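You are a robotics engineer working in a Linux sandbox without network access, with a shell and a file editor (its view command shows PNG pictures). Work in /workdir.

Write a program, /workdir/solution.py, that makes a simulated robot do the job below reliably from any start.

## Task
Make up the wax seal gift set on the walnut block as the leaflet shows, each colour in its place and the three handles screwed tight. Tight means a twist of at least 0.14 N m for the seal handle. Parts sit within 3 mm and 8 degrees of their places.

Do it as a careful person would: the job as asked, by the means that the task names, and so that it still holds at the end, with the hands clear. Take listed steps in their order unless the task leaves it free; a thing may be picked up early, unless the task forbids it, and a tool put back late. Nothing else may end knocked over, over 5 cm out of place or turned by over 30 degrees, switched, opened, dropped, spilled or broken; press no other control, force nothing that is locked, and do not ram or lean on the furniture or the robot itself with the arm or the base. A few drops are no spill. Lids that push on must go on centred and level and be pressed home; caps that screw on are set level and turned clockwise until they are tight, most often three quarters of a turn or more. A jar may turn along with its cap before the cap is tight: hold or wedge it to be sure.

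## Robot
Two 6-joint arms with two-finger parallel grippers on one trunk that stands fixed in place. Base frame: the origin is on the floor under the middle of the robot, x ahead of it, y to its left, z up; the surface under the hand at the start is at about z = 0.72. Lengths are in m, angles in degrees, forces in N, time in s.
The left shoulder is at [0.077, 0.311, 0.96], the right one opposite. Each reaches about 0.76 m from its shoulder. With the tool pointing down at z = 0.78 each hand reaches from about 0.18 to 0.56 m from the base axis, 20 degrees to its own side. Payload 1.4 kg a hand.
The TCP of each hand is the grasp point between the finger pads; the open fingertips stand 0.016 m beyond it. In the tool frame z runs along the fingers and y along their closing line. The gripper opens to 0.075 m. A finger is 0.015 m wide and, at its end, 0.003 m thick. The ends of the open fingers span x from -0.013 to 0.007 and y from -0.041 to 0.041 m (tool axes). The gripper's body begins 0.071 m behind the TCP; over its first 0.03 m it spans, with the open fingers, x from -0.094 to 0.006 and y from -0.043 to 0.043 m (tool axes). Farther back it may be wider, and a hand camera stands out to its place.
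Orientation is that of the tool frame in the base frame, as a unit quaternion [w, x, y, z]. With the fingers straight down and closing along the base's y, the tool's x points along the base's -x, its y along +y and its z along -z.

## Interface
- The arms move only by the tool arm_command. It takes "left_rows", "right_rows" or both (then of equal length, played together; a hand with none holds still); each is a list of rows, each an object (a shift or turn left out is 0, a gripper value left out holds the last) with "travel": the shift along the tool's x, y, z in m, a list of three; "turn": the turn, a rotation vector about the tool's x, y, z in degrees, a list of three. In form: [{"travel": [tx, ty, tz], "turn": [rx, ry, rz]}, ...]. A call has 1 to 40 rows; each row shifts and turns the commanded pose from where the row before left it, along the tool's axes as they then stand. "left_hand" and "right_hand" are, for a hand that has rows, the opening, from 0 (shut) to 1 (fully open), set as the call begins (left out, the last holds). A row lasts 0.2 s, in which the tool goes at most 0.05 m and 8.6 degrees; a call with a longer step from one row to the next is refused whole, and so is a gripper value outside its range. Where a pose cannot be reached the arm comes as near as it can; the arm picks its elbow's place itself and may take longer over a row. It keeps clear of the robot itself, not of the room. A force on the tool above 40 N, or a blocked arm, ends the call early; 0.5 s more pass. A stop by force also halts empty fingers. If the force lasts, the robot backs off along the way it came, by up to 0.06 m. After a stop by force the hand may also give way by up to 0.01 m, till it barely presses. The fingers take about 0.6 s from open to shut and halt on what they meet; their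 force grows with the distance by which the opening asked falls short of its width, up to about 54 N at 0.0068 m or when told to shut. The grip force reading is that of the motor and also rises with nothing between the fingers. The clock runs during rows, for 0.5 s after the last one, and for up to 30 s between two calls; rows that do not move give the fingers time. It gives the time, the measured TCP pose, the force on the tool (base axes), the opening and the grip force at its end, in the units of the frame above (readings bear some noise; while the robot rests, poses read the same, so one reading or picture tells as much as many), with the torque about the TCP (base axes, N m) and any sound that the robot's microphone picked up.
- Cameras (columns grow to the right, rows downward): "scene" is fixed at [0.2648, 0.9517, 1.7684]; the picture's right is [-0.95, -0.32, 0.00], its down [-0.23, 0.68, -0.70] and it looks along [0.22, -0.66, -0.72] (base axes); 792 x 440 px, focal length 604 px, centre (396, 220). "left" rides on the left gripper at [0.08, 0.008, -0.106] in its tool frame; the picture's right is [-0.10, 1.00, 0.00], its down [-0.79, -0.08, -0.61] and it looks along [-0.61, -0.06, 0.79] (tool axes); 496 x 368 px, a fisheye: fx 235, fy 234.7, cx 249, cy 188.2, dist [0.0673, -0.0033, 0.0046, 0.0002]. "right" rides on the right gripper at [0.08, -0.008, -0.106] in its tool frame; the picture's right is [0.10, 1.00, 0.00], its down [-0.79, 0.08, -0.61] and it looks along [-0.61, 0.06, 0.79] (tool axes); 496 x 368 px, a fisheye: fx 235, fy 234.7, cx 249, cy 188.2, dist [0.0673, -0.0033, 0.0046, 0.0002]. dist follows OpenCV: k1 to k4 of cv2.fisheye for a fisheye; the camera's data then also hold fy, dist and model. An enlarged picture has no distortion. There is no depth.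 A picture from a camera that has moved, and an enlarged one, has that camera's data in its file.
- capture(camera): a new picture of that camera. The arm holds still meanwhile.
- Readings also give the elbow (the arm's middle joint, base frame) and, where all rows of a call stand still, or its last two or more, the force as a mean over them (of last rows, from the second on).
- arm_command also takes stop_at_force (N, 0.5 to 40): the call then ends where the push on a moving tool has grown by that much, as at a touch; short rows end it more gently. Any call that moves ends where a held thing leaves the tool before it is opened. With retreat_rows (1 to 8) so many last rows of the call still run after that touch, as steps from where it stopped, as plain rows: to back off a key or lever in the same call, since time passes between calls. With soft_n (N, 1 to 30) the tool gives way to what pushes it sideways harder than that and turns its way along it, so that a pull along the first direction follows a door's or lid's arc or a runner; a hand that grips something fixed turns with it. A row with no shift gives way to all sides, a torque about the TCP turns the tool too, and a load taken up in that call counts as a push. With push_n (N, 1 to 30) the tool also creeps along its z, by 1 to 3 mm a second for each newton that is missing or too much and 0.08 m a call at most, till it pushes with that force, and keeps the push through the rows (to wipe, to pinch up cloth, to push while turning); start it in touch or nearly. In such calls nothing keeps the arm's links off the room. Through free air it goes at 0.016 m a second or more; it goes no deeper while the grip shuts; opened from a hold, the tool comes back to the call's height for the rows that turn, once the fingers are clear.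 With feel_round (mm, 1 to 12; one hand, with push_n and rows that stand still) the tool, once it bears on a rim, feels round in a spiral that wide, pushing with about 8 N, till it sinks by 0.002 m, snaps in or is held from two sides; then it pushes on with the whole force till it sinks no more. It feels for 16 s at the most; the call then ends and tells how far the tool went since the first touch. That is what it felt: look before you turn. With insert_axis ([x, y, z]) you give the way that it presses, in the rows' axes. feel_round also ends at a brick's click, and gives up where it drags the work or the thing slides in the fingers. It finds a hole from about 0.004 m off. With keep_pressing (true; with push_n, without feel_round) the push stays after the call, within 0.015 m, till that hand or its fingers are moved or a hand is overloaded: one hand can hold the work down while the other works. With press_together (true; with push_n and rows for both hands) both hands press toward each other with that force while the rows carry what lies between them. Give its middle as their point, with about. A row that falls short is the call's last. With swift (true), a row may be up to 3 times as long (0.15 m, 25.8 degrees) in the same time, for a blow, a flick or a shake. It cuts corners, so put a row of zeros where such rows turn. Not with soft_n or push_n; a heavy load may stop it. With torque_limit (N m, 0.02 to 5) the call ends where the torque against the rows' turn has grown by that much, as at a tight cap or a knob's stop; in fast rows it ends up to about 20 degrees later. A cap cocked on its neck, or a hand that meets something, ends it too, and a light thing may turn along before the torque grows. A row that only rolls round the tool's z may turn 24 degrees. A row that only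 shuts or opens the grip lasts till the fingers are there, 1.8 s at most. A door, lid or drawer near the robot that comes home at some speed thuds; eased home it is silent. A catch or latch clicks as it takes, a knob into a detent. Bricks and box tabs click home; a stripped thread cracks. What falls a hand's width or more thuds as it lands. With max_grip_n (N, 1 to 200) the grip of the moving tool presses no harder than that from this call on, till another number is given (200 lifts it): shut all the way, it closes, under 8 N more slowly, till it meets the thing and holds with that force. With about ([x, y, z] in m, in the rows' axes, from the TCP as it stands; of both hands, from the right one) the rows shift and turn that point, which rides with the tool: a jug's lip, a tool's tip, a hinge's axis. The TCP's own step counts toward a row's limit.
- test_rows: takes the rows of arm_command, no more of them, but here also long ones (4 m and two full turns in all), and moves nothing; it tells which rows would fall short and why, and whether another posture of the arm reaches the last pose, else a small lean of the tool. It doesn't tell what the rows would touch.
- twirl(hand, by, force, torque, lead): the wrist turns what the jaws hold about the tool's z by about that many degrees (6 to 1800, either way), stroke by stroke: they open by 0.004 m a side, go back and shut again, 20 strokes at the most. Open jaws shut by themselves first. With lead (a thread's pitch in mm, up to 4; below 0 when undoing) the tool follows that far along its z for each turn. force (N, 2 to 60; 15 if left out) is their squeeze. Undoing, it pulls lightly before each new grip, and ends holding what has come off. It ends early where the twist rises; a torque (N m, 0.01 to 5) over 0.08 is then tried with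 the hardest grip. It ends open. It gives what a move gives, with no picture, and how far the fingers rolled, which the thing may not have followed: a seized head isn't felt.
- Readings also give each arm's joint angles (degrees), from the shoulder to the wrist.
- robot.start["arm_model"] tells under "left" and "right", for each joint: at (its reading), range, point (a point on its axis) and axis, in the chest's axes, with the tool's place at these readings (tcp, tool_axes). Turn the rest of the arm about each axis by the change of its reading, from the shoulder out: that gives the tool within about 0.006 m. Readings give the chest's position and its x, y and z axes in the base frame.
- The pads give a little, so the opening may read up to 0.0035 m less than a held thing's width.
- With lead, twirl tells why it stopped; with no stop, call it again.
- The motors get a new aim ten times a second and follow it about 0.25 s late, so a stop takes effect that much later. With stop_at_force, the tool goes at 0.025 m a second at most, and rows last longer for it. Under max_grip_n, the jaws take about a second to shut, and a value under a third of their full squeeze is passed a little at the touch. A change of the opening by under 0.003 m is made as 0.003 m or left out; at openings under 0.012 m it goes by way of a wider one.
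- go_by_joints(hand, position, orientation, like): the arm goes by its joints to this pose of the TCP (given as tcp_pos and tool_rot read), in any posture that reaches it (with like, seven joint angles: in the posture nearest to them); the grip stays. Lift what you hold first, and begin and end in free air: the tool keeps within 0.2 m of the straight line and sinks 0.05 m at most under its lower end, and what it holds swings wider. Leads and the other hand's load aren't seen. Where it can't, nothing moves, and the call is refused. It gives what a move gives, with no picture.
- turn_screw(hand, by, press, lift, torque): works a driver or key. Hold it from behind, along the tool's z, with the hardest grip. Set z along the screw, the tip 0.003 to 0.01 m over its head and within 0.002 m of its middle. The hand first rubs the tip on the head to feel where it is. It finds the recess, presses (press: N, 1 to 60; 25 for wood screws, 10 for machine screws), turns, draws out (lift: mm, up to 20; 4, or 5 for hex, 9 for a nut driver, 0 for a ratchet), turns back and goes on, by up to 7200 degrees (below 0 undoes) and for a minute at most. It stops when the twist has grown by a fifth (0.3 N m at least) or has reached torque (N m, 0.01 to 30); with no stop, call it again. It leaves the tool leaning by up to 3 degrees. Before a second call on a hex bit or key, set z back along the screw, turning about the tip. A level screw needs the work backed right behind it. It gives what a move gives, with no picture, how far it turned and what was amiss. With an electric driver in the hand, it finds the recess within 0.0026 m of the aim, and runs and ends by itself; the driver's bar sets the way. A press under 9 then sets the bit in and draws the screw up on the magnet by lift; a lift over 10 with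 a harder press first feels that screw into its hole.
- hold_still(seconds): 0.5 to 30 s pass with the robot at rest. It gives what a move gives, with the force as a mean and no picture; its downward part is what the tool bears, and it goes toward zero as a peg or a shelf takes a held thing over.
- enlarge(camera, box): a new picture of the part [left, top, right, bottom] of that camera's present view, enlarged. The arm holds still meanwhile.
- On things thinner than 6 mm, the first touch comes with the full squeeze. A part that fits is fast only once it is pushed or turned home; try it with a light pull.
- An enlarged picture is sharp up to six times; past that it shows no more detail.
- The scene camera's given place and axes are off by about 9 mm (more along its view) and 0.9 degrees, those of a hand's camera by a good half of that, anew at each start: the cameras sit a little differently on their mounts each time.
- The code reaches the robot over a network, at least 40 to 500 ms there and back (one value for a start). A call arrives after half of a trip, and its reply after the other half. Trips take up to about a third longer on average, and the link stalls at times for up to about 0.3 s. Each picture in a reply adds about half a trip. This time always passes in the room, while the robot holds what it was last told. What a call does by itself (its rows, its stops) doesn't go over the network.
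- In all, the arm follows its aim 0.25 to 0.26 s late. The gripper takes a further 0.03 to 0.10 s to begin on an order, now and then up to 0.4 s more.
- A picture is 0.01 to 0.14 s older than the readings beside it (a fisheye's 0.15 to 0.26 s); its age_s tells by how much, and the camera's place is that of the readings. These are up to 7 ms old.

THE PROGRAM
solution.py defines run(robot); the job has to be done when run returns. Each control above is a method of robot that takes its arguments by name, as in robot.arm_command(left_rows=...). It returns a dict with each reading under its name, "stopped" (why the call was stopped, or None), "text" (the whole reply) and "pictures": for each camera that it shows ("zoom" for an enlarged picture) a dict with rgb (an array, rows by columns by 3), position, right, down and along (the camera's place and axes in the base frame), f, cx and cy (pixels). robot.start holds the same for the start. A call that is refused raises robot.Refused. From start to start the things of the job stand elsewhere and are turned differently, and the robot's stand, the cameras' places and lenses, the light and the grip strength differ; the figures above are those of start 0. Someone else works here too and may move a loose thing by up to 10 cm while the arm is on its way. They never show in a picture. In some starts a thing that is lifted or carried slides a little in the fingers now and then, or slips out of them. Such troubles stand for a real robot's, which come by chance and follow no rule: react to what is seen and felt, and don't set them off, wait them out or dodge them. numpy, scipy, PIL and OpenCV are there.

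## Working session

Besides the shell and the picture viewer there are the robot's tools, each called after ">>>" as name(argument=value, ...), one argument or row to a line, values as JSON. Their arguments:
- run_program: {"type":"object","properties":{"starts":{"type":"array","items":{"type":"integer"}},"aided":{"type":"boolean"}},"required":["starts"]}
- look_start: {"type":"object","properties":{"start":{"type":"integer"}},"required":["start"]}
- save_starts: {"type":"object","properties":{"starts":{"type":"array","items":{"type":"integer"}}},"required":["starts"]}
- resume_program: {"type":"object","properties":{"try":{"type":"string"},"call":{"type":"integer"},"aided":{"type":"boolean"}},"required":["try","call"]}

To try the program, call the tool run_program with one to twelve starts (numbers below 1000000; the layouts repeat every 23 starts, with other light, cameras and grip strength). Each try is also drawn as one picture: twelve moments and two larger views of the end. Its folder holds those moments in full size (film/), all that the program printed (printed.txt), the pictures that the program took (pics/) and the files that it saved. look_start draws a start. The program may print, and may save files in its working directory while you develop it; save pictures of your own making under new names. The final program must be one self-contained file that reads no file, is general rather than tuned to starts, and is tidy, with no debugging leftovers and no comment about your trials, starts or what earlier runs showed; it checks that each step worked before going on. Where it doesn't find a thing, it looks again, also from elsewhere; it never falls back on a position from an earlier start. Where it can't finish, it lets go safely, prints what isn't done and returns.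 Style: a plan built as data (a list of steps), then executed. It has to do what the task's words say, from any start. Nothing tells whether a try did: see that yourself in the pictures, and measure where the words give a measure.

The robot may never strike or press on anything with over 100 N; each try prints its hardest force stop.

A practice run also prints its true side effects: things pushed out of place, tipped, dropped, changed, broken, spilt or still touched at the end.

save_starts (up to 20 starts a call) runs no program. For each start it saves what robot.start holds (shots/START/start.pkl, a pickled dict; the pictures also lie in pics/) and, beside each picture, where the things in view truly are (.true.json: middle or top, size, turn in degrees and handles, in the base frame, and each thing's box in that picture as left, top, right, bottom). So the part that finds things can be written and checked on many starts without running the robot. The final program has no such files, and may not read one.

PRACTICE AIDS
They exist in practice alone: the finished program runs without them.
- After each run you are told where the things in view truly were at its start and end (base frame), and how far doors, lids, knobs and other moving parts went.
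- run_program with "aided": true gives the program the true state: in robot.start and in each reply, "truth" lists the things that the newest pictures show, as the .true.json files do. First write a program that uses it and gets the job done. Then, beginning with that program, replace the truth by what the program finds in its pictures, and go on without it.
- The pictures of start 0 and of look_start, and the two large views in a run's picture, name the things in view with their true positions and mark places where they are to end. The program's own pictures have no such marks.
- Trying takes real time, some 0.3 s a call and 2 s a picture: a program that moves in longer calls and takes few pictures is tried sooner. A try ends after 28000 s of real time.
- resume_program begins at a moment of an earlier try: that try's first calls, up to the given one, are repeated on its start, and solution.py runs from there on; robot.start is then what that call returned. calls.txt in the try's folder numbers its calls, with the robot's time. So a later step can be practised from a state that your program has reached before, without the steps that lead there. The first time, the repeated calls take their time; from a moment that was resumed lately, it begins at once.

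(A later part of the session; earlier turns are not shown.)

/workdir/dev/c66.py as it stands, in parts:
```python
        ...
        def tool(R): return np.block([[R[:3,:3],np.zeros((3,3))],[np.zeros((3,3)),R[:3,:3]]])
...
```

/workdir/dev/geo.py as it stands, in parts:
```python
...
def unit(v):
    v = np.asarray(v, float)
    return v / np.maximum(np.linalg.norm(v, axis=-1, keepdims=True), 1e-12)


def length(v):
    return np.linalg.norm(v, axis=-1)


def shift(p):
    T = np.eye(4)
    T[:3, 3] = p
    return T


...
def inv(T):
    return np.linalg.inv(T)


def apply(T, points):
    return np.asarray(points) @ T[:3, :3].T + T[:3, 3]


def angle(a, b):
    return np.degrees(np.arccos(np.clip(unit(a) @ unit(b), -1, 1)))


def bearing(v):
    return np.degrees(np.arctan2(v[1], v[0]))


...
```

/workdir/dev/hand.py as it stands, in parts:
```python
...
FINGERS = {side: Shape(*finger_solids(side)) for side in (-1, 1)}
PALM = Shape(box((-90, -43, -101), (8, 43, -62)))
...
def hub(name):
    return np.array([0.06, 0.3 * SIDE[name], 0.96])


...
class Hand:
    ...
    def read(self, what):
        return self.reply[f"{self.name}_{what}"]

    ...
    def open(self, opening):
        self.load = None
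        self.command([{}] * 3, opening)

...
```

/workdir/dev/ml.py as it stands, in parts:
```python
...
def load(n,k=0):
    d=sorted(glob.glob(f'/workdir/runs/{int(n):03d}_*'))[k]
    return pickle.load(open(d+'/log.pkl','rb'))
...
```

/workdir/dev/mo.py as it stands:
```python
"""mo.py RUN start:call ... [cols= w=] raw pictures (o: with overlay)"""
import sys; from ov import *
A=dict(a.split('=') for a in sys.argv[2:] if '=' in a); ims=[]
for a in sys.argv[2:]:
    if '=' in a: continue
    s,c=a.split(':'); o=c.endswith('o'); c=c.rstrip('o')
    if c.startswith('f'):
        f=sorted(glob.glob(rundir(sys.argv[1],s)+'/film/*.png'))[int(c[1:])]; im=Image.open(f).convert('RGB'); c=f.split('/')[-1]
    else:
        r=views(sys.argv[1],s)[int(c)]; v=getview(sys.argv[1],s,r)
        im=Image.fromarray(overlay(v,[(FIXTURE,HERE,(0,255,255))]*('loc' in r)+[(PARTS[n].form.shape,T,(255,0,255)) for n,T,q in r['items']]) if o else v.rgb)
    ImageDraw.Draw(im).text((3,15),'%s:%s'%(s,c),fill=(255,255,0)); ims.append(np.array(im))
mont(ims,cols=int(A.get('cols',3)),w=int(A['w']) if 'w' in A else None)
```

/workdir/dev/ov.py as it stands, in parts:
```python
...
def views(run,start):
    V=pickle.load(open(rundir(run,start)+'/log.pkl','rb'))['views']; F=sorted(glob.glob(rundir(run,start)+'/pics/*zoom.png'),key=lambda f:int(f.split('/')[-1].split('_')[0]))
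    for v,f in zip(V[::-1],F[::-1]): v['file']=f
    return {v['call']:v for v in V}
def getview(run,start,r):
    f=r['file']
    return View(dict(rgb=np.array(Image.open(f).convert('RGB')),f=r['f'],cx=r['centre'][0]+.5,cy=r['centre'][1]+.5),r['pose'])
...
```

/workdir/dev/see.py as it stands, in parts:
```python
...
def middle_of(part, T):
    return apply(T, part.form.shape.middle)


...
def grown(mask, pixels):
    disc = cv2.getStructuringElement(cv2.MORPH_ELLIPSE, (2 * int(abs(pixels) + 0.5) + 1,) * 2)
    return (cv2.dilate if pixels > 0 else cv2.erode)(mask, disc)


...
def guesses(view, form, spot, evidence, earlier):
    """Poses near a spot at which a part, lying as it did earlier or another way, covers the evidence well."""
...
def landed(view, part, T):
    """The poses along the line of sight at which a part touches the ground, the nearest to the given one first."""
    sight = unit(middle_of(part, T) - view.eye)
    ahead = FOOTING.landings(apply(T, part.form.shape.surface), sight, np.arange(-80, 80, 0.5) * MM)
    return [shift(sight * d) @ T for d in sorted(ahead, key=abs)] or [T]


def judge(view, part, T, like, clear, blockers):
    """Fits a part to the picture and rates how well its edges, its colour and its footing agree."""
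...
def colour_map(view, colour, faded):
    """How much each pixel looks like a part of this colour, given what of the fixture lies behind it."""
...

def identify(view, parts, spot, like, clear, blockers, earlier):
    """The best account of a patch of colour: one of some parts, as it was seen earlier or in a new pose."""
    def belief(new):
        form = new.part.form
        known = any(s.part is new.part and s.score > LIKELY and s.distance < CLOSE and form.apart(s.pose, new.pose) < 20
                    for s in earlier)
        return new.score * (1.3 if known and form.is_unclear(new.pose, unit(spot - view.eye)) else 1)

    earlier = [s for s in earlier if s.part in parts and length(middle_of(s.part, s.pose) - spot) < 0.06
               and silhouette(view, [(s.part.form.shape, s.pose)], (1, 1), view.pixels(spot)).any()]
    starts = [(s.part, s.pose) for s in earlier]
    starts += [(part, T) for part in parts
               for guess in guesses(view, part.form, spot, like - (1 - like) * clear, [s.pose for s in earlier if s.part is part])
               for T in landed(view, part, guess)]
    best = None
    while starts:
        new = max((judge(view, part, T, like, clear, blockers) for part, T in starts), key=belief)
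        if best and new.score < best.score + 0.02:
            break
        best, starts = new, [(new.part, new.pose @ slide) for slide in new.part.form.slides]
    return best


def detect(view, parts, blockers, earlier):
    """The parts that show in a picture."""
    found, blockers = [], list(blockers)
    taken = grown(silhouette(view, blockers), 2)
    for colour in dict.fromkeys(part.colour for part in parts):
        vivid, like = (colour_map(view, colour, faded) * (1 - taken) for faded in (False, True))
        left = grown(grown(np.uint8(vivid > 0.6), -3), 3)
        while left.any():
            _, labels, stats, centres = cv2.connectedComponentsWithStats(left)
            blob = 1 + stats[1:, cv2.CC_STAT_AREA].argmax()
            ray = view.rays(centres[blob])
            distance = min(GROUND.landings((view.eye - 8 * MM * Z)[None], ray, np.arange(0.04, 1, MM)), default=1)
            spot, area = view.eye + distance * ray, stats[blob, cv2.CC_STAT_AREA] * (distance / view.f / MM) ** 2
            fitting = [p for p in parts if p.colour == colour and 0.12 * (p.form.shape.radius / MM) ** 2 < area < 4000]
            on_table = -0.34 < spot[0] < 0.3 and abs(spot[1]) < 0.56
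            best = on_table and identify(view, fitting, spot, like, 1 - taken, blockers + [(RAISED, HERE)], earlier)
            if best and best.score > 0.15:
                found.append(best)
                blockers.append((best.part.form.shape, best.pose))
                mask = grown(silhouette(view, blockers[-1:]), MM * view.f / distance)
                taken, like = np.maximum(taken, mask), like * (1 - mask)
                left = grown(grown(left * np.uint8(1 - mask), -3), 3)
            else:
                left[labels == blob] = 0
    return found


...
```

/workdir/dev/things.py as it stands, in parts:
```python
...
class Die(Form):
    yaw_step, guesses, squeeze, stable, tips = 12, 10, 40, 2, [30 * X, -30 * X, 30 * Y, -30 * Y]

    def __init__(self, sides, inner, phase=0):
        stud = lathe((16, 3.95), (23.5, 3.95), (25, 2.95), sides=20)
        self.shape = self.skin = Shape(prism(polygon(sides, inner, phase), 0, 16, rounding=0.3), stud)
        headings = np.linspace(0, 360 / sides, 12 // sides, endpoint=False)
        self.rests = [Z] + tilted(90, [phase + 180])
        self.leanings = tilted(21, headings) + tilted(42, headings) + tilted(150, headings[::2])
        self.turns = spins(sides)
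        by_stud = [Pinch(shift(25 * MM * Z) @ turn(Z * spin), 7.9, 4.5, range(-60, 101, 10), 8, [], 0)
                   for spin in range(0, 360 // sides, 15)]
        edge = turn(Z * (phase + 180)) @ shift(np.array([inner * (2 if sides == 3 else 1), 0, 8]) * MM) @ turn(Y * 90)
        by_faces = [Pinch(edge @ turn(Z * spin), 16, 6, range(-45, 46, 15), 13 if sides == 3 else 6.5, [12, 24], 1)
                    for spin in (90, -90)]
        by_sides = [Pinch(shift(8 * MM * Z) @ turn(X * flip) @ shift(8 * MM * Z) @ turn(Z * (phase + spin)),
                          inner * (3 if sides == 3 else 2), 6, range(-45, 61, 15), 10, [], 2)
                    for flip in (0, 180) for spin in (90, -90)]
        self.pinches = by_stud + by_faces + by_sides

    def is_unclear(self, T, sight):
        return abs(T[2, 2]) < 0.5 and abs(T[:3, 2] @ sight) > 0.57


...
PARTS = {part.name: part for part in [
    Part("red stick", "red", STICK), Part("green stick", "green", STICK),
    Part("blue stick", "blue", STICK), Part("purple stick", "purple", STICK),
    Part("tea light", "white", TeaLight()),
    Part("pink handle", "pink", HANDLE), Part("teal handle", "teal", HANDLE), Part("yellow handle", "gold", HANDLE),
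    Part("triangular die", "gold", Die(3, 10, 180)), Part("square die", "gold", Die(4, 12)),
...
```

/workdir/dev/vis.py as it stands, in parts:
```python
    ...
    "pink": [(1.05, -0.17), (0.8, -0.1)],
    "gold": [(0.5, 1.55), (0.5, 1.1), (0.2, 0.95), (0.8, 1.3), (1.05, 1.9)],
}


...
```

```bash
cd /workdir/dev && mkdir -p old/v046 && cp geo.py vis.py things.py hand.py see.py plan.py work.py job.py old/v046/ && python3 - <<'E'
s=open('vis.py').read()
a='''    "gold": [(0.5, 1.55), (0.5, 1.1), (0.2, 0.95), (0.8, 1.3), (1.05, 1.9)],
}
'''
assert a in s; s=s.replace(a,a+'IN_GLARE = {"red": "pink"}\n')
open('vis.py','w').write(s)
s=open('see.py').read()
a='''def identify(view, parts, spot, like, clear, blockers, earlier):'''
assert a in s; s=s.replace(a,'''def identify(view, parts, spot, clear, blockers, earlier):''')
a='''    starts = [(s.part, s.pose) for s in earlier]
    starts += [(part, T) for part in parts
               for guess in guesses(view, part.form, spot, like - (1 - like) * clear, [s.pose for s in earlier if s.part is part])
               for T in landed(view, part, guess)]
    best = None
    while starts:
        new = max((judge(view, part, T, like, clear, blockers) for part, T in starts), key=belief)
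'''
b='''    likes = {colour: colour_map(view, colour, faded=True) * clear for colour in {part.colour for part in parts}}
    best, starts = None, [(s.part, s.pose) for s in earlier]
    for part in parts:
        like, poses = likes[part.colour], [s.pose for s in earlier if s.part is part]
        starts += [(part, T) for guess in guesses(view, part.form, spot, like - (1 - like) * clear, poses)
                   for T in landed(view, part, guess)]
    while starts:
        new = max((judge(view, part, T, likes[part.colour], clear, blockers) for part, T in starts), key=belief)
'''
assert a in s; s=s.replace(a,b)
a='''    for colour in dict.fromkeys(part.colour for part in parts):
        vivid, like = (colour_map(view, colour, faded) * (1 - taken) for faded in (False, True))
        left = grown(grown(np.uint8(vivid > 0.6), -3), 3)
        while left.any():
'''
b='''    for colour in dict.fromkeys(part.colour for part in PARTS.values()):
        suspects = [p for p in parts if colour in (p.colour, IN_GLARE.get(p.colour))]
        left = grown(grown(np.uint8(colour_map(view, colour, faded=False) * (1 - taken) > 0.6), -3), 3)
        while suspects and left.any():
'''
assert a in s; s=s.replace(a,b)
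a='''fitting = [p for p in parts if p.colour == colour and 0.12'''
assert a in s; s=s.replace(a,'''fitting = [p for p in suspects if 0.12''')
a='''identify(view, fitting, spot, like, 1 - taken,'''
assert a in s; s=s.replace(a,'''identify(view, fitting, spot, 1 - taken,''')
a='''                taken, like = np.maximum(taken, mask), like * (1 - mask)
                left = grown(grown(left * np.uint8(1 - mask), -3), 3)
'''
b='''                taken, left = np.maximum(taken, mask), grown(grown(left * np.uint8(1 - mask), -3), 3)
'''
assert a in s; s=s.replace(a,b)
open('see.py','w').write(s)
E
cat lib.py; cat > c101.py <<'E'
"""replay detect on recorded views: c101.py RUN START lo hi [old]"""
from ov import *
import time
def redo(run,start,r,names=None):
    v=getview(run,start,r); tool=r['pose']@inv(r['mount'])
    g=[(FINGERS[s],tool@shift(s*Y*r['width']/2)) for s in(-1,1)]+[(PALM,tool)]
    fixed=[(PARTS[n].form.shape,T) for n,T in r['placed'].items()]
    return detect(v,[p for p in PARTS.values() if p.name not in r['placed'] and (not names or p.name in names)],g+fixed,[])
if __name__=='__main__':
    run,start,lo,hi=map(int,sys.argv[1:5])
    for c,r in sorted(views(run,start).items()):
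        if lo<=c<=hi and 'placed' in r and not r['load']:
            t=time.time(); S=redo(run,start,r); print(c,'%.1fs'%(time.time()-t),'; '.join('%s %.2f %s'%(s.part.name[:7],s.score,(middle_of(s.part,s.pose)*1000).round().astype(int)) for s in S))
E
OMP_NUM_THREADS=1 python3 c101.py 46 218 100 166 | cut -c1-220
```

```text
import os
for _f in ('geo','vis','things','hand','see','plan','work','job','dbg'): exec(open('/workdir/dev/'+_f+'.py').read())
from ml import *
np.set_printoptions(precision=2,suppress=True,linewidth=200)
def LV(l): return View(l['pic'],l['pose'])
def loadrun(name): return pickle.load(open(glob.glob(f'/workdir/runs/{name}*/log.pkl')[0],'rb'))
103 0.4s red sti 0.81 [-135  153  -13]
107 2.2s green s 0.63 [-19 196 -11]; blue st 0.47 [ -7 391 -13]; purple  0.80 [ 80 378 -13]; tea lig 0.70 [-60 380 -14]; red sti 0.67 [-136  152  -13]; triangu 0.46 [-139    7  -10]
110 0.3s green s 0.60 [-17 195 -11]
113 0.8s blue st 0.68 [ -5 389 -15]; purple  0.85 [ 80 377 -13]; tea lig 0.74 [-61 380 -14]
117 0.5s blue st 0.69 [ -5 389 -15]; purple  0.80 [ 80 378 -13]; tea lig 0.77 [-60 380 -14]
120 2.2s green s 0.73 [-18 195 -11]; blue st 0.46 [ -7 391 -13]; purple  0.50 [ 81 379 -13]; tea lig 0.30 [-60 381 -14]; red sti 0.65 [-136  151  -12]; triangu 0.44 [-138    5  -12]
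123 3.8s pink ha 0.77 [-139 -394  -16]; teal ha 0.68 [  -1 -294   -7]; square  0.59 [-110  -95   -4]; triangu 0.49 [-138    6  -13]; hexagon 0.53 [ -53 -165   -6]
129 2.4s pink ha 0.83 [-138 -392  -16]; teal ha 0.67 [  -1 -292   -7]; square  0.46 [-105  -96   -7]; hexagon 0.24 [ -54 -164   -6]
132 1.3s teal ha 0.72 [  -3 -293   -7]; yellow  0.71 [ 166 -226  -16]
135 2.6s purple  0.23 [ 77 390 -15]; teal ha 0.39 [  -1 -292   -7]; hexagon 0.59 [ -54 -165   -6]; yellow  0.74 [ 166 -226  -16]
140 1.2s green s 0.63 [-18 195 -12]; yellow  0.53 [ 164 -226  -16]
143 0.7s blue st 0.80 [ -5 389 -15]; purple  0.81 [ 80 377 -13]; tea lig 0.51 [-62 380  -7]
147 0.7s green s 0.78 [-18 195 -12]; blue st 0.67 [ -9 390 -11]; purple  0.25 [ 80 379 -13]; tea lig 0.73 [-60 380 -14]
150 3.8s green s 0.80 [-18 195 -11]; green s 0.17 [-88  13  -4]; red sti 0.73 [-135  152  -15]; square  0.55 [-106  -95   -6]; triangu 0.38 [-138    5  -13]; yellow  0.25 [ -61 -156    3]
154 5.1s tea lig 0.20 [  29 -282   -3]; pink ha 0.70 [-139 -394  -16]; teal ha 0.19 [  -2 -299   -7]; triangu 0.66 [-138    7  -13]; square  0.58 [-106  -96   -7]; yellow  0.72 [ 167 -227  -16]; hexagon 0.43 [ -54 -165  
159 0.6s pink ha 0.78 [-138 -393  -16]; teal ha 0.72 [  -1 -292   -7]
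162 1.4s teal ha 0.76 [  -3 -293   -7]; yellow  0.58 [ 166 -226  -15]
166 2.9s hexagon 0.53 [ -54 -165   -6]; yellow  0.84 [ 167 -226  -16]
```

```bash
cd /workdir/dev && cat > c102.py <<'E'
from c101 import *
import sys
n=0;bad=0
for d in sorted(glob.glob('/workdir/runs/0%s_start*'%sys.argv[1])):
    run,start=int(d.split('/')[-1][:3]),int(d.split('start')[-1])
    for c,r in sorted(views(run,start).items()):
        if 'placed' in r and not r['load'] and 'pink handle' not in r['placed'] and any(nm=='pink handle' for nm,T,q in r['items']):
            r=dict(r,placed={k:v for k,v in r['placed'].items() if k!='red stick'})
            P=[(middle_of(PARTS[nm],T),q) for nm,T,q in r['items'] if nm=='pink handle']
            S=redo(run,start,r,['red stick','pink handle']); n+=1
            for s in S:
                if s.part.name=='red stick' and min(length(middle_of(s.part,s.pose)-p) for p,q in P)<.05:
                    bad+=1; print(run,start,c,'red %.2f'%s.score,(middle_of(s.part,s.pose)*1000).round(),'pink was',[round(q,2) for p,q in P],'d%.2f'%s.distance)
print(n,bad)
E
(OMP_NUM_THREADS=1 python3 c102.py 44 > /tmp/a44 &  OMP_NUM_THREADS=1 python3 c102.py 46 > /tmp/a46; wait); cat /tmp/a44 /tmp/a46
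```

```text
71 0
46 218 107 red 0.67 [-136.  152.  -13.] pink was [np.float64(0.19)] d0.37
46 218 120 red 0.65 [-136.  151.  -12.] pink was [np.float64(0.18)] d0.37
46 218 150 red 0.73 [-135.  152.  -15.] pink was [np.float64(0.23)] d0.36
46 218 185 red 0.67 [-136.  152.  -13.] pink was [np.float64(0.18)] d0.37
46 218 216 red 0.73 [-135.  152.  -15.] pink was [np.float64(0.24)] d0.36
46 218 249 red 0.66 [-136.  151.  -12.] pink was [np.float64(0.18)] d0.37
46 218 315 red 0.68 [-136.  151.  -12.] pink was [np.float64(0.17)] d0.37
46 218 346 red 0.73 [-135.  152.  -15.] pink was [np.float64(0.24)] d0.36
46 218 380 red 0.66 [-136.  151.  -12.] pink was [np.float64(0.17)] d0.37
46 218 442 red 0.68 [-136.  151.  -12.] pink was [np.float64(0.18)] d0.37
46 218 472 red 0.73 [-135.  152.  -15.] pink was [np.float64(0.21)] d0.36
118 11
```

```bash
cd /workdir/dev && f=../runs/046_start217/trace.txt; a=$(grep -n "STEP 10" $f | head -1 | cut -d: -f1); b=$(grep -n "STEP 11" $f | head -1 | cut -d: -f1); sed -n "${a},${b}p" $f | grep -v -E "anchor|settle|loc q|board q| lag " | cut -c1-190
```

```text
299  501 STEP 10 the triangular die in the triangular pocket cpu 60
302  506    see triangula 0.60 [ -71 -366   -6] t7 TRUE[ 3 -4 -1] t0
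302  506  take right  cost 0.3 w8 open17 lean46 roll3 skew0 room39
305  514    see pink hand 0.20 [ 220 -117  -16] t83; triangula 0.59 [ -71 -367   -6] t1 TRUE[ 3 -3 -1] t0; yellow ha 0.23 [-128  -66   -8] t103
305  514  take right  cost -1.4 w8 open17 lean40 roll-0 skew0 room46
310  524   shut w6.4 g50.0 F [-1.7, 1.1, 1.3]
313  526    fit triangular die q0.62 at [ -71.4 -367.5   24.3] t0.2 moved [-0.  -0.5 -1.2] [-0.  -0.6 -1.5] TRUE[ 3 -3 -1] t0
313  526  put True [-32.  -40.   -6.8] r[  0.   0. 120.]
316  533    fit triangular die q0.74 at [-32.6 -45.   21.6] t1.0 moved [-0.1  0.5 -0.1] [-0.1 -0.  -0. ] TRUE[-1 -4  0] t1
319  536    fit triangular die q0.68 at [-31.2 -42.6   3.8] t0.7 moved [-0.1 -0.1 -0.2] [-0.1 -0.   0.1] TRUE[-1 -5  0] t0
321  540   pressed [ 2.3 -1.1  6.5] [-0.4 -0.8 -0.4] F [-5.4, -3.3, 7.9] M [0.01, 0.01, 0.01] w6.4
322  540    fit triangular die q0.69 at [-31.4 -39.5  -0.1] t0.8 moved [-0.4  0.9 -0.5] [-0.2 -0.1  0.1] TRUE[ 0 -5 -1] t0
322  540   corner 6.9
325  543    fit triangular die q0.66 at [-33.1 -41.    2.5] t0.7 moved [-0.1  0.2 -0.3] [-0.2 -0.1  0. ] TRUE[ 1 -4 -1] t0
326  549   ! right F [-4.5 -0.9 11.2]  
327  550   ! right F [-4.8 -1.9 11.4]  
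327  550   pressed [-0.3  0.6  7. ] [-0.6 -0.6 -0.2] F [-4.8, -1.9, 11.4] M [-0.02, 0.02, 0.02] w6.1
328  550    fit triangular die q0.66 at [-32.1 -39.4  -0.4] t0.5 moved [ 0.   0.8 -1.3] [-0.  -0.   0.1] TRUE[ 0 -5 -1] t0
328  550   corner 6.5
331  554    fit triangular die q0.64 at [-33.4 -41.    1.2] t0.5 moved [-0.   0.3 -0.2] [-0.2 -0.  -0. ] TRUE[ 1 -4 -1] t1
332  563   ! right F [-5.8 -1.8 12.7]  
333  564   ! right F [-5.2 -2.  12.1]  
333  564   pressed [ 0.2 -0.   7. ] [-0.5 -0.5  0.2] F [-5.2, -2.0, 12.1] M [0.03, 0.02, 0.03] w6.1
334  564    fit triangular die q0.59 at [-32.9 -39.9  -0.2] t1.6 moved [-0.   2.3 -4.3] [-1.1 -0.2  0.2] TRUE[ 2 -4 -1] t1
334  564   corner 7.0
337  567    fit triangular die q0.61 at [-33.4 -41.5   1.3] t0.2 moved [0.3 0.2 0.8] [ 0.5  0.3 -0.1] TRUE[ 0 -4 -1] t1
339  574   pressed [2.6 0.6 6.7] [ 0.  -0.8  0. ] F [-4.8, -2.6, 9.5] M [0.03, 0.07, 0.12] w6.1
340  574    fit triangular die q0.53 at [-30.3 -39.5  -0.9] t0.5 moved [ 0.3  1.  -1.7] [ 0.5  0.3 -0.1] TRUE[-1 -3 -1] t1
340  574    fit triangular die q0.53 at [-30.3 -39.5  -0.9] t0.5 moved [ 0.3  1.1 -1.7] [ 0.5  0.3 -0.1] TRUE[-1 -3 -1] t1
340  574    fit triangular die q0.53 at [-30.3 -39.5  -0.9] t0.5 chosen TRUE[-1 -3 -1] t1
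340  574   corner 6.1
343  577    fit triangular die q0.59 at [-32.3 -42.3   2.4] t1.1 moved [-0.4  0.6 -1.1] [-0.9 -0.3  0.1] TRUE[ 0 -3 -1] t1
345  584   pressed [6.  4.4 8.1] [ 1.  -1.7 -0. ] F [-2.1, -1.6, 6.2] M [0.02, 0.05, 0.03] w6.4
346  584    fit triangular die q0.57 at [-22.5 -35.2   0.3] t1.3 moved [ 0.1  1.8 -1.6] [-0.4 -0.2 -0. ] TRUE[ 1 -3 -1] t2
346  584   corner 7.4
349  587    fit triangular die q0.56 at [-30.3 -42.3   2.8] t0.4 moved [-0.1 -0.5  0.4] [0.1 0.1 0.1] TRUE[ 0 -4  0] t1
351  597   pressed [5.4 4.  7.9] [ 0.9 -1.6 -0.2] F [-1.9, -1.1, 5.7] M [-0.01, 0.04, -0.01] w6.4
352  597    fit triangular die q0.58 at [-26.  -34.3   0.3] t1.6 moved [ 0.3  1.1 -0.3] [-0.1 -0.   0. ] TRUE[ 0 -3 -1] t2
352  597   corner 7.4
352  597   corner 7.4
356  602    fit triangular die q0.20 at [-31.6 -40.2  -6.5] t1.5 moved [ 0.1 -1.5 -1.4] [ 0.1 -0.2  0.3] TRUE[ 3 -1  3] t18
356  602  sits triangular die False 0.7
361  616    fit triangular die q0.26 at [-31.4 -37.7  -7.2] t1.9 moved [-1.3  1.4  3.8] [ 0.9  2.6 -0.4] TRUE[ 2 -4  4] t18
361  616  sits triangular die False 0.7
364  620    fit triangular die q0.33 at [-32.6 -40.8  -3.4] t2.9 moved [-2.8 -0.8 -7.1] [-0.7 -0.2  3.4] TRUE[ 4 -1  0] t18
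364  620  sits triangular die False 3.9
367  626    fit triangular die q0.35 at [-28.9 -39.2  -4. ] t2.9 moved [ 2.1  1.9 -2.5] [3.5 0.3 2.8] TRUE[-1 -1  1] t18
367  626  sits triangular die False 5.3
367  626 SETBACK not in place: triangular die
367  626 RECOVER 
370  632 STEP 10 the triangular die in the triangular pocket cpu 70
373  636    see yellow ha 0.67 [-129  -44  -12] t96 TRUE[1 0 0] t97; triangula 0.42 [-27 -38  10] t24 TRUE[-2 -3 -1] t18
373  636  take left  cost 0.3 w8 open17 lean34 roll1 skew0 room33
376  641    see pink hand 0.46 [ 200 -160  -16] t83; triangula 0.75 [-28 -37  12] t18 TRUE[-1 -4 -3] t18; yellow ha 0.28 [-129  -44  -12] t95
376  641  take left  cost 0.2 w8 open17 lean26 roll-9 skew0 room46
379  650    see triangula 0.65 [-28 -37  11] t18 TRUE[-1 -4 -2] t18; yellow ha 0.34 [-128  -44  -11] t97
379  650  take left  cost -2.8 w8 open17 lean26 roll-9 skew0 room46
384  658   shut w6.1 g53.6 F [-2.2, 0.7, 1.1]
387  661    fit triangular die q0.77 at [-29.3 -33.3  39.1] t18.2 moved [ 0.4 -0.4  0.6] [ 0.3  0.8 -1.9] TRUE[-1 -3 -1] t18
387  661  put True [-32.  -40.   -6.8] r[  0.   0. 120.]
390  665    fit triangular die q0.76 at [-33.6 -38.1  26.9] t0.5 moved [-0.1  0.2 -0.3] [-0.   0.4  0.1] TRUE[-1 -4  0] t1
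393  668    fit triangular die q0.77 at [-31.9 -39.5   5.5] t0.5 moved [-0.1 -0.3  0.3] [-0.  -0.4 -0.2] TRUE[-1 -3  0] t1
395  672   pressed [ 0.1 -0.9  1.5] [-0.3 -0.   0. ] F [-3.7, 0.7, 3.3] M [0.05, 0.01, 0.01] w6.1
396  672    fit triangular die q0.77 at [-32.2 -39.6  -6.8] t0.9 moved [-0.5  0.4 -0.1] [-0.  -0.   0.1] TRUE[-1 -5 -1] t0
396  672   corner 0.3
401  678    fit triangular die q0.80 at [-31.8 -40.4  -6.9] t1.4 moved [-1.4  0.2  0. ] [ 0.2 -0.1 -0.1] TRUE[-1 -4 -1] t0
401  678  sits triangular die True 0.6
401  678 STEP 11 the tea light and the dies checked cpu 76
```

```bash
cd /workdir/dev && python3 mo.py 46 217:319o 217:322o 217:328o 217:334o 217:340o 217:396o cols=3 w=520; python3 - <<'E'
from ov import *
V=views(46,217)
for c in (313,316,319,322,325,328,331,334,337,340,343,346,393,396):
    r=V[c]; t=[t for t in r['truth'] if 'triang' in t['name']][0]; n,T,q=r['items'][-1]
    print(c,'est yaw %.1f'%((bearing(T[:3,0])+60)%120-60),{k:v for k,v in t.items() if k in('turn','tilt','yaw')}, [ {k:v for k,v in t.items() if k in('turn','centre')} for t in r['truth'] if 'walnut' in t['name']])
E
```

```text
313 est yaw -49.9 {'yaw': -139.0, 'tilt': 0} [{'centre': [0.516, 0.125, 0.738]}]
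316 est yaw 0.3 {'yaw': 151.0, 'tilt': 1} [{'centre': [0.516, 0.125, 0.738]}]
319 est yaw -0.2 {'yaw': 151.0, 'tilt': 0} [{'centre': [0.516, 0.125, 0.738]}]
322 est yaw -1.1 {'yaw': 150.0, 'tilt': 0} [{'centre': [0.516, 0.125, 0.738]}]
325 est yaw -0.6 {'yaw': 151.0, 'tilt': 0} [{'centre': [0.516, 0.125, 0.738]}]
328 est yaw -1.4 {'yaw': 150.0, 'tilt': 0} [{'centre': [0.516, 0.125, 0.738]}]
331 est yaw -0.6 {'yaw': 151.0, 'tilt': 1} [{'centre': [0.516, 0.126, 0.738]}]
334 est yaw -3.9 {'yaw': 149.0, 'tilt': 1} [{'centre': [0.516, 0.126, 0.738]}]
337 est yaw 0.1 {'yaw': 153.0, 'tilt': 1} [{'centre': [0.516, 0.126, 0.738]}]
340 est yaw -1.0 {'yaw': 149.0, 'tilt': 1} [{'centre': [0.516, 0.126, 0.738]}]
343 est yaw -1.2 {'yaw': 150.0, 'tilt': 1} [{'centre': [0.516, 0.126, 0.738]}]
346 est yaw -1.8 {'yaw': 150.0, 'tilt': 2} [{'centre': [0.516, 0.126, 0.738]}]
393 est yaw 0.3 {'yaw': 150.0, 'tilt': 1} [{'centre': [0.516, 0.126, 0.738]}]
396 est yaw 0.1 {'yaw': 150.0, 'tilt': 0} [{'centre': [0.516, 0.126, 0.738]}]
```

View /tmp/m.png

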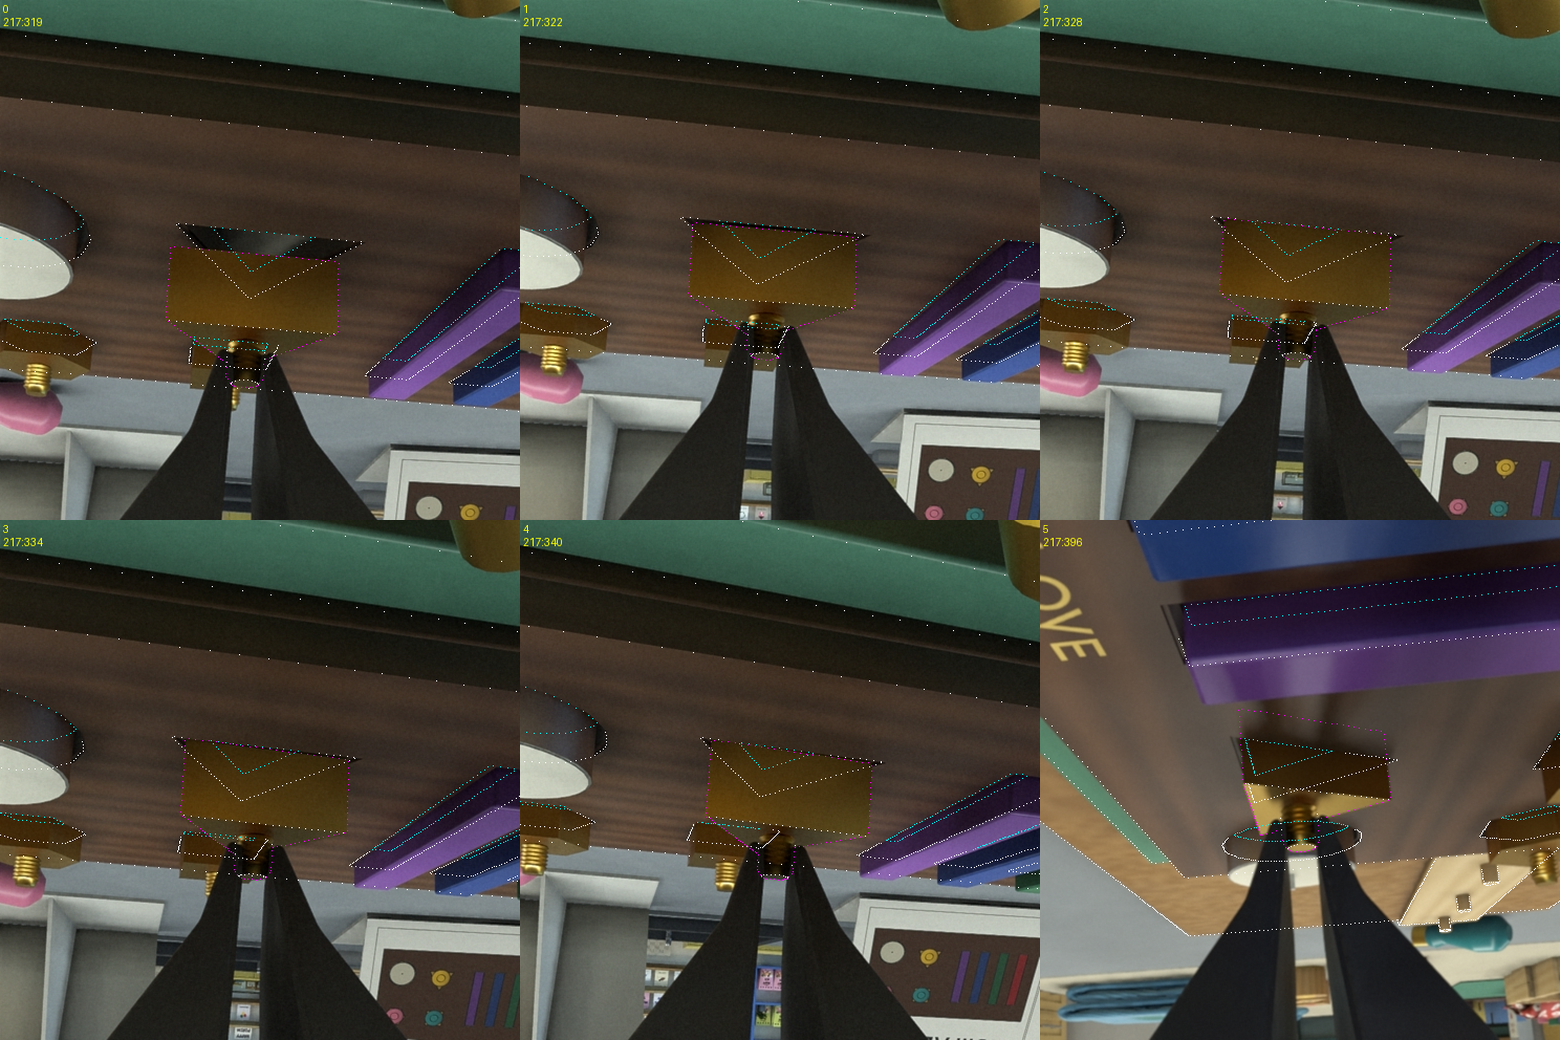

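```bash
cd /workdir/dev && ls ../runs | cut -c1-3 | uniq -c | tr '\n' ' '; cat > c103.py <<'E'
from ov import *
import sys,re
rows=[]
for run in sys.argv[1:]:
  for d in sorted(glob.glob('/workdir/runs/%03d_start*'%int(run))):
    if not os.path.exists(d+'/log.pkl'): continue
    L=pickle.load(open(d+'/log.pkl','rb')); V={v['call']:v for v in L['views']}; k=0; n=None
    for l in open(d+'/trace.txt'):
        if ' put True' in l: k=0
        if ' pressed ' in l: n=[float(x) for x in re.findall(r'-?\d+\.?\d*',l.split('pressed')[1])]
        if ' corner ' in l and n:
            c=int(l.split()[0]); v=V[c]; name=v['load'][0]
            if 'handle' in name: k+=1; n=None; continue
            P=v['pose']@inv(v['mount']); spot=P[:3,3]
            outw=unit((spot-apply(v['base'],hub(v['hand'])))*[1,1,0]); out=unit(2*unit(P[:3,2]*[1,1,0])+outw); side=np.cross(Z,out)
            corner=float(l.split()[-1]); p=np.array(n[:3]); F=np.array(n[6:9])
            rows.append((name.split()[-1],k,corner,round(p@out,1),round(p@side,1),p[2],round(F@out,1),F[2],round(angle(P[:3,2],-Z)),d.split('/')[-1],c)); k+=1; n=None
for kind in('die','stick','light'):
    R=[r for r in rows if r[0]==kind]; print(kind,'tries',np.unique([r[1] for r in R],return_counts=True))
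    for nm,sel in(('in',lambda r:r[2]<3.4),('rim first',lambda r:r[2]>=3.4 and r[1]==0),('rim later',lambda r:r[2]>=3.4 and r[1]>0)):
        A=np.array([r[3:9] for r in R if sel(r)]); 
        if len(A): print('  ',nm,len(A),'out,side,z,Fout,Fz,lean',A.mean(0).round(1),A.std(0).round(1))
for r in rows:
    if r[0]=='die' and (r[2]>=3.4 or r[1]>0): print(*r)
E
OMP_NUM_THREADS=1 python3 c103.py 44 46
```

```text
      1 002       1 003       1 004       1 005       1 006       4 007       1 008       1 010       2 011       1 012       1 013       1 014       1 015       1 016       1 017      12 018       1 019       3 020       3 021       1 022       4 023       8 024      10 025      10 026       6 027      10 028       8 029      10 030      10 031      10 032       4 033       1 034       1 035       1 036       1 037       4 038      10 039      10 040      10 041      10 042       4 043      10 044      10 045      10 046 die tries (array([0, 1, 2, 3, 4, 5]), array([62, 20,  5,  3,  1,  1]))
   in 60 out,side,z,Fout,Fz,lean [-0.2 -0.   2.2 -1.7  3.8 33.6] [ 0.6  0.7  0.4  1.7  1.7 11. ]
   rim first 20 out,side,z,Fout,Fz,lean [ 0.5  0.   6.8 -5.1  9.8 38.8] [1.7 1.3 0.7 2.9 2.3 8.8]
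   rim later 12 out,side,z,Fout,Fz,lean [ 3.1  0.3  7.6 -3.1  9.7 42.8] [2.9 1.2 0.6 1.8 2.9 8.7]
stick tries (array([0, 1, 2, 3]), array([80,  9,  3,  2]))
   in 80 out,side,z,Fout,Fz,lean [ 0.   0.1  2.5 -0.6  4.6 19.1] [0.6 0.5 0.6 2.  1.5 6.4]
   rim first 9 out,side,z,Fout,Fz,lean [-0.5 -0.1  5.4 -1.6  9.5 18.2] [1.2 0.7 2.1 2.2 3.1 8.7]
   rim later 5 out,side,z,Fout,Fz,lean [ 1.   0.4  4.   0.7  7.9 20. ] [ 2.5  0.7  1.2  2.8  1.9 13.6]
light tries (array([0]), array([20]))
   in 19 out,side,z,Fout,Fz,lean [-0.1  0.1  2.6 -1.1  4.5 27.9] [0.4 0.7 0.2 1.6 1.6 7.3]
   rim first 1 out,side,z,Fout,Fz,lean [-0.1  0.4  3.8 -1.2  5.8 30. ] [0. 0. 0. 0. 0. 0.]
die 0 7.2 -0.4 -0.1 7.8 -5.4 8.9 41 044_start104 282
die 1 8.3 3.6 -1.5 8.6 -1.5 10.8 42 044_start104 288
die 2 8.0 8.2 1.7 8.5 0.2 6.5 45 044_start104 294
die 3 1.1 0.8 -1.4 3.1 -0.4 4.0 45 044_start104 301
die 0 6.6 -0.7 2.0 6.5 -7.6 12.9 41 044_start104 331
die 1 7.9 2.5 1.5 8.0 -3.5 11.8 42 044_start104 338
die 2 0.9 -1.0 1.7 2.7 -1.5 5.6 41 044_start104 346
die 0 11.5 -0.6 -0.7 6.6 -2.5 6.4 29 044_start113 252
die 1 2.6 1.4 -0.8 2.2 1.2 0.9 29 044_start113 258
die 0 8.4 -0.5 -1.7 7.8 -4.1 12.9 31 044_start113 291
die 1 8.5 -0.8 -1.7 7.9 -4.7 13.0 31 044_start113 297
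die 2 8.4 4.0 -0.2 7.9 -1.0 13.7 30 044_start113 303
die 3 1.5 0.2 -1.3 2.9 0.1 6.2 28 044_start113 309
die 0 5.6 0.6 2.4 5.9 -1.8 8.6 40 044_start130 239
die 1 0.4 0.2 0.3 2.0 -1.9 2.8 40 044_start130 246
die 0 5.7 0.1 -1.3 6.4 -5.2 8.7 41 044_start147 269
die 1 0.1 0.0 -0.3 2.1 -1.7 4.1 40 044_start147 275
die 0 7.4 -0.5 0.0 7.7 -8.4 10.2 31 044_start147 305
die 1 1.1 -1.7 1.0 3.0 0.1 5.8 31 044_start147 311
die 0 7.0 3.6 1.4 6.3 -2.0 4.7 61 044_start160 280
die 1 7.2 3.5 -0.3 7.0 -2.4 5.0 62 044_start160 286
die 0 6.5 -0.1 -0.5 7.5 -6.9 11.1 31 044_start170 298
die 1 5.8 -0.7 0.1 6.8 -3.1 10.9 31 044_start170 305
die 2 0.5 -0.6 0.3 2.0 -0.1 5.2 31 044_start170 311
die 0 5.7 0.3 0.2 6.3 0.7 10.6 21 044_start170 340
die 1 0.1 0.0 0.0 1.7 -2.7 3.5 21 044_start170 346
die 0 5.8 0.4 0.8 5.7 -3.6 7.9 51 044_start45 297
die 1 1.3 0.1 -0.0 1.9 0.3 2.7 51 044_start45 303
die 0 6.5 -0.1 1.1 6.8 -3.6 10.5 31 044_start93 281
die 1 0.9 -0.8 -0.0 2.8 -3.4 5.5 30 044_start93 287
die 0 5.8 -0.3 0.2 6.3 -3.7 7.8 40 046_start210 290
die 1 0.5 0.0 0.0 2.1 0.6 4.9 40 046_start210 296
die 0 7.8 4.8 -2.4 8.2 -1.8 10.4 41 046_start213 317
die 1 0.9 -0.1 0.8 2.5 -1.0 6.9 40 046_start213 323
die 0 8.2 4.0 1.2 6.3 -8.2 11.1 51 046_start213 377
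die 1 0.8 1.2 0.8 1.3 1.1 1.4 58 046_start213 383
die 0 6.7 -0.8 -1.4 7.1 -7.4 13.1 30 046_start214 298
die 1 0.9 -1.5 0.1 2.8 -0.4 6.7 29 046_start214 304
die 0 6.3 -1.0 -0.4 6.1 -12.0 14.0 41 046_start217 288
die 1 0.5 -0.4 0.2 2.0 -2.4 7.1 41 046_start217 295
die 0 6.9 1.9 -1.6 6.5 -6.1 7.9 41 046_start217 322
die 1 6.5 -0.1 0.7 7.0 -5.1 11.4 42 046_start217 328
die 2 7.0 0.2 -0.1 7.0 -5.6 12.1 43 046_start217 334
die 3 6.1 2.7 -0.3 6.7 -5.4 9.5 46 046_start217 340
die 4 7.4 7.2 1.9 8.1 -2.5 6.2 49 046_start217 346
die 5 7.4 6.5 1.7 7.9 -2.2 5.7 50 046_start217 352
die 0 6.4 -0.9 -0.5 7.3 -4.7 8.9 41 046_start218 697
die 1 0.6 -0.6 0.3 2.4 -0.4 5.5 40 046_start218 703
die 0 6.7 -0.2 1.7 6.8 -7.6 10.0 41 046_start219 291
die 1 0.8 -0.4 0.5 2.7 -1.3 5.3 40 046_start219 298
```

```bash
cd /workdir/dev && sed -i 's/    yaw_step, guesses, squeeze, stable, tips = 12, 10, 40, 2, \[30 \* X, -30 \* X, 30 \* Y, -30 \* Y\]/    yaw_step, guesses, squeeze, skid = 12, 10, 40, 2.5 * MM\n    stable, tips = 2, [30 * X, -30 * X, 30 * Y, -30 * Y]/' things.py && grep -n -A3 "^class Die" things.py; cat > sb.sh <<'E'
#!/bin/bash
# sb.sh RUN START [before after]: the trace round each setback
grep -v -E "anchor|settle|loc q|board q| lag |RECOVER $" /workdir/runs/$(printf %03d $1)_start$2/trace.txt | grep -B${3:-6} -A${4:-3} "SETBACK" | cut -c1-175
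E
chmod +x sb.sh; ./sb.sh 46 213; echo; ./sb.sh 46 216 7 5; echo; ./sb.sh 46 218 7 4 | tail -13
```

```text
169:class Die(Form):
170-    yaw_step, guesses, squeeze, skid = 12, 10, 40, 2.5 * MM
171-    stable, tips = 2, [30 * X, -30 * X, 30 * Y, -30 * Y]
172-
 79  157   pressed [ 2.1 -2.1  4.6] [-0.4 -0.3 -0.1] F [-4.1, 1.1, 8.2] M [0.07, 0.05, 0.0] w25.5
 81  159   pressed [ 3.2 -2.8  6.3] [-0.6 -0.8 -0.2] F [-1.4, 0.4, 8.6] M [0.1, 0.09, 0.0] w25.2
 82  161   shut w16.3 g16.1 F [-1.9, 0.4, 7.0]
 85  163    fit red stick q0.86 at [106.  174.6  16. ] t25.3 moved [ 1.7 -0.5  1. ] [ 2.2  0.9 -4.1] TRUE[-1  1  0] t24
 85  163  put False [-202.   -14.9  -27.5] r[ 0.  0. 40.]
 86  165   ! left F [ 3.3 -0.8 -0.2] stopped in row 6 (left hand): the held thing left the tool; the commanded pose is now the measured one stopped in row 6 (left hand): the h
 86  165 SETBACK the red stick has slipped
 89  169 STEP 2 the red stick in slot 1 cpu 40
 92  175    see red stick 0.75 [106 133 -12] t1 TRUE[0 0 0] t0; green sti 0.39 [ -9 222 -12] t1; tea light 0.72 [ 66 190 -11] t1 TRUE[-1  0  0] t0; tea light 0.38 [211  61 -20
 92  175  take left  cost 6.3 w13 open22 lean32 roll-13 skew12 room9
--
175  288 STEP 5 the purple stick in slot 4 cpu 49
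179  294    see purple st 0.74 [ 49 334 -11] t1 TRUE[-1  0 -1] t0
179  294  take left  cost 0.5 w13 open27 lean30 roll1 skew0 room50
183  299    see purple st 0.83 [ 48 334 -11] t1 TRUE[ 0  0 -1] t0; tea light 0.76 [ 65 191 -10] t1 TRUE[ 0 -1 -1] t0
183  299  take left  cost -1.0 w13 open27 lean29 roll0 skew0 room50
189  307   shut w0.0 g42.7 F [0.7, 0.5, 0.6]
189  307 SETBACK the fingers have missed the purple stick
192  311 STEP 5 the purple stick in slot 4 cpu 50
196  316    see 
199  319    see purple st 0.82 [ 10 274 -12] t1; tea light 0.74 [ 66 190 -11] t1; yellow ha 0.16 [258  42 -15] t83

434  784  take right  cost -1.0 w27 open49 lean1 roll-0 skew0 room28
439  791   shut w25.7 g35.1 F [-0.9, -0.3, 2.3]
442  793    fit teal handle q0.69 at [  26.3 -258.9   36.1] t91.4 moved [-0.9 -0.5 -0.5] [ 0.3 -0.  -0.1] TRUE[-2  0  0] t90
442  793  put False [-185.  -265.8  -19.7] r[ 60.1 -64.4  59.9]
445  799    fit teal handle q0.77 at [-184.9 -263.9   20.1] t83.6 moved [ 0.4  0.1 -0.1] [ 0.   0.3 -0.6] TRUE[ 3 -1  2] t82
445  799    fit teal handle q0.77 at [-184.9 -264.3   20.3] t83.1 moved [-0.1  0.1 -0. ] [ 0.  -0.  -0.1] TRUE[ 3 -1  1] t82
446  801   ! right F [-0.3 -0.2  0.4] stopped in row 2 (right hand): the held thing left the tool; the commanded pose is now the measured one stopped in row 2 (right hand): th
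446  801 SETBACK the teal handle has slipped
447  802 SETBACK the teal handle has slipped
450  806 STEP 8 the square die in the square pocket cpu 122
450  806 STEP 11 the tea light and the dies checked cpu 122
453  812    fit tea light q0.90 at [-35.1 -97.7  -6.5] t1.7 moved [ 0.7 -1.5  0.5] [0.7 0.2 0.3] TRUE[-1  0  0] t0
453  812  sits tea light True 1.3
453  812    fit square die q0.64 at [ 35.6 -40.6  -6.1] t0.4 moved [ 0.1 -0.4  0.8] [-0.5 -0.6  0.7] TRUE[ 0  0 -1] t0

--
775 1280  take right  cost 0.7 w27 open49 lean41 roll-0 skew0 room54
778 1293    see teal hand 0.60 [  -2 -292   -7] t84 TRUE[ 0 -1  0] t84
778 1293  take right  cost -0.8 w27 open49 lean39 roll0 skew0 room57
784 1302   shut w25.7 g32.5 F [-2.2, 0.3, 0.8]
788 1305    fit teal handle q0.91 at [  14.9 -255.7   27.7] t82.0 moved [-1.9  1.7 -0.2] [ 1.2  2.5 -2.5] TRUE[-2 -3  1] t84
788 1305  put False [-220.7  -90.8  -19.7] r[ 82.9 -53.8  99.5]
789 1308   ! right F [-2.3  1.  -0.4] stopped in row 7 (right hand): the held thing left the tool; the commanded pose is now the measured one stopped in row 7 (right hand): th
789 1308 SETBACK the teal handle has slipped
792 1312 STEP 8 the square die in the square pocket cpu 275
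792 1312 STEP 11 the tea light and the dies checked cpu 275
798 1324    fit tea light q0.92 at [-35.7 -97.4  -5.3] t1.3 moved [-0.8 -1.   0.1] [0.2 0.7 1.5] TRUE[ 1 -1 -2] t0
798 1324  sits tea light True 1.5
```

```bash
cd /workdir/dev && OMP_NUM_THREADS=1 timeout 500 python3 c62.py 2>&1 | tail -3; mkdir -p old/v047 && cp geo.py vis.py things.py hand.py see.py plan.py work.py job.py old/v047/; python3 build.py limit=14; df -h /workdir | tail -1
```

```text
20
the teal handle stays out of reach
68
/dev/vda        252G  8.8G   73G  11% /
```

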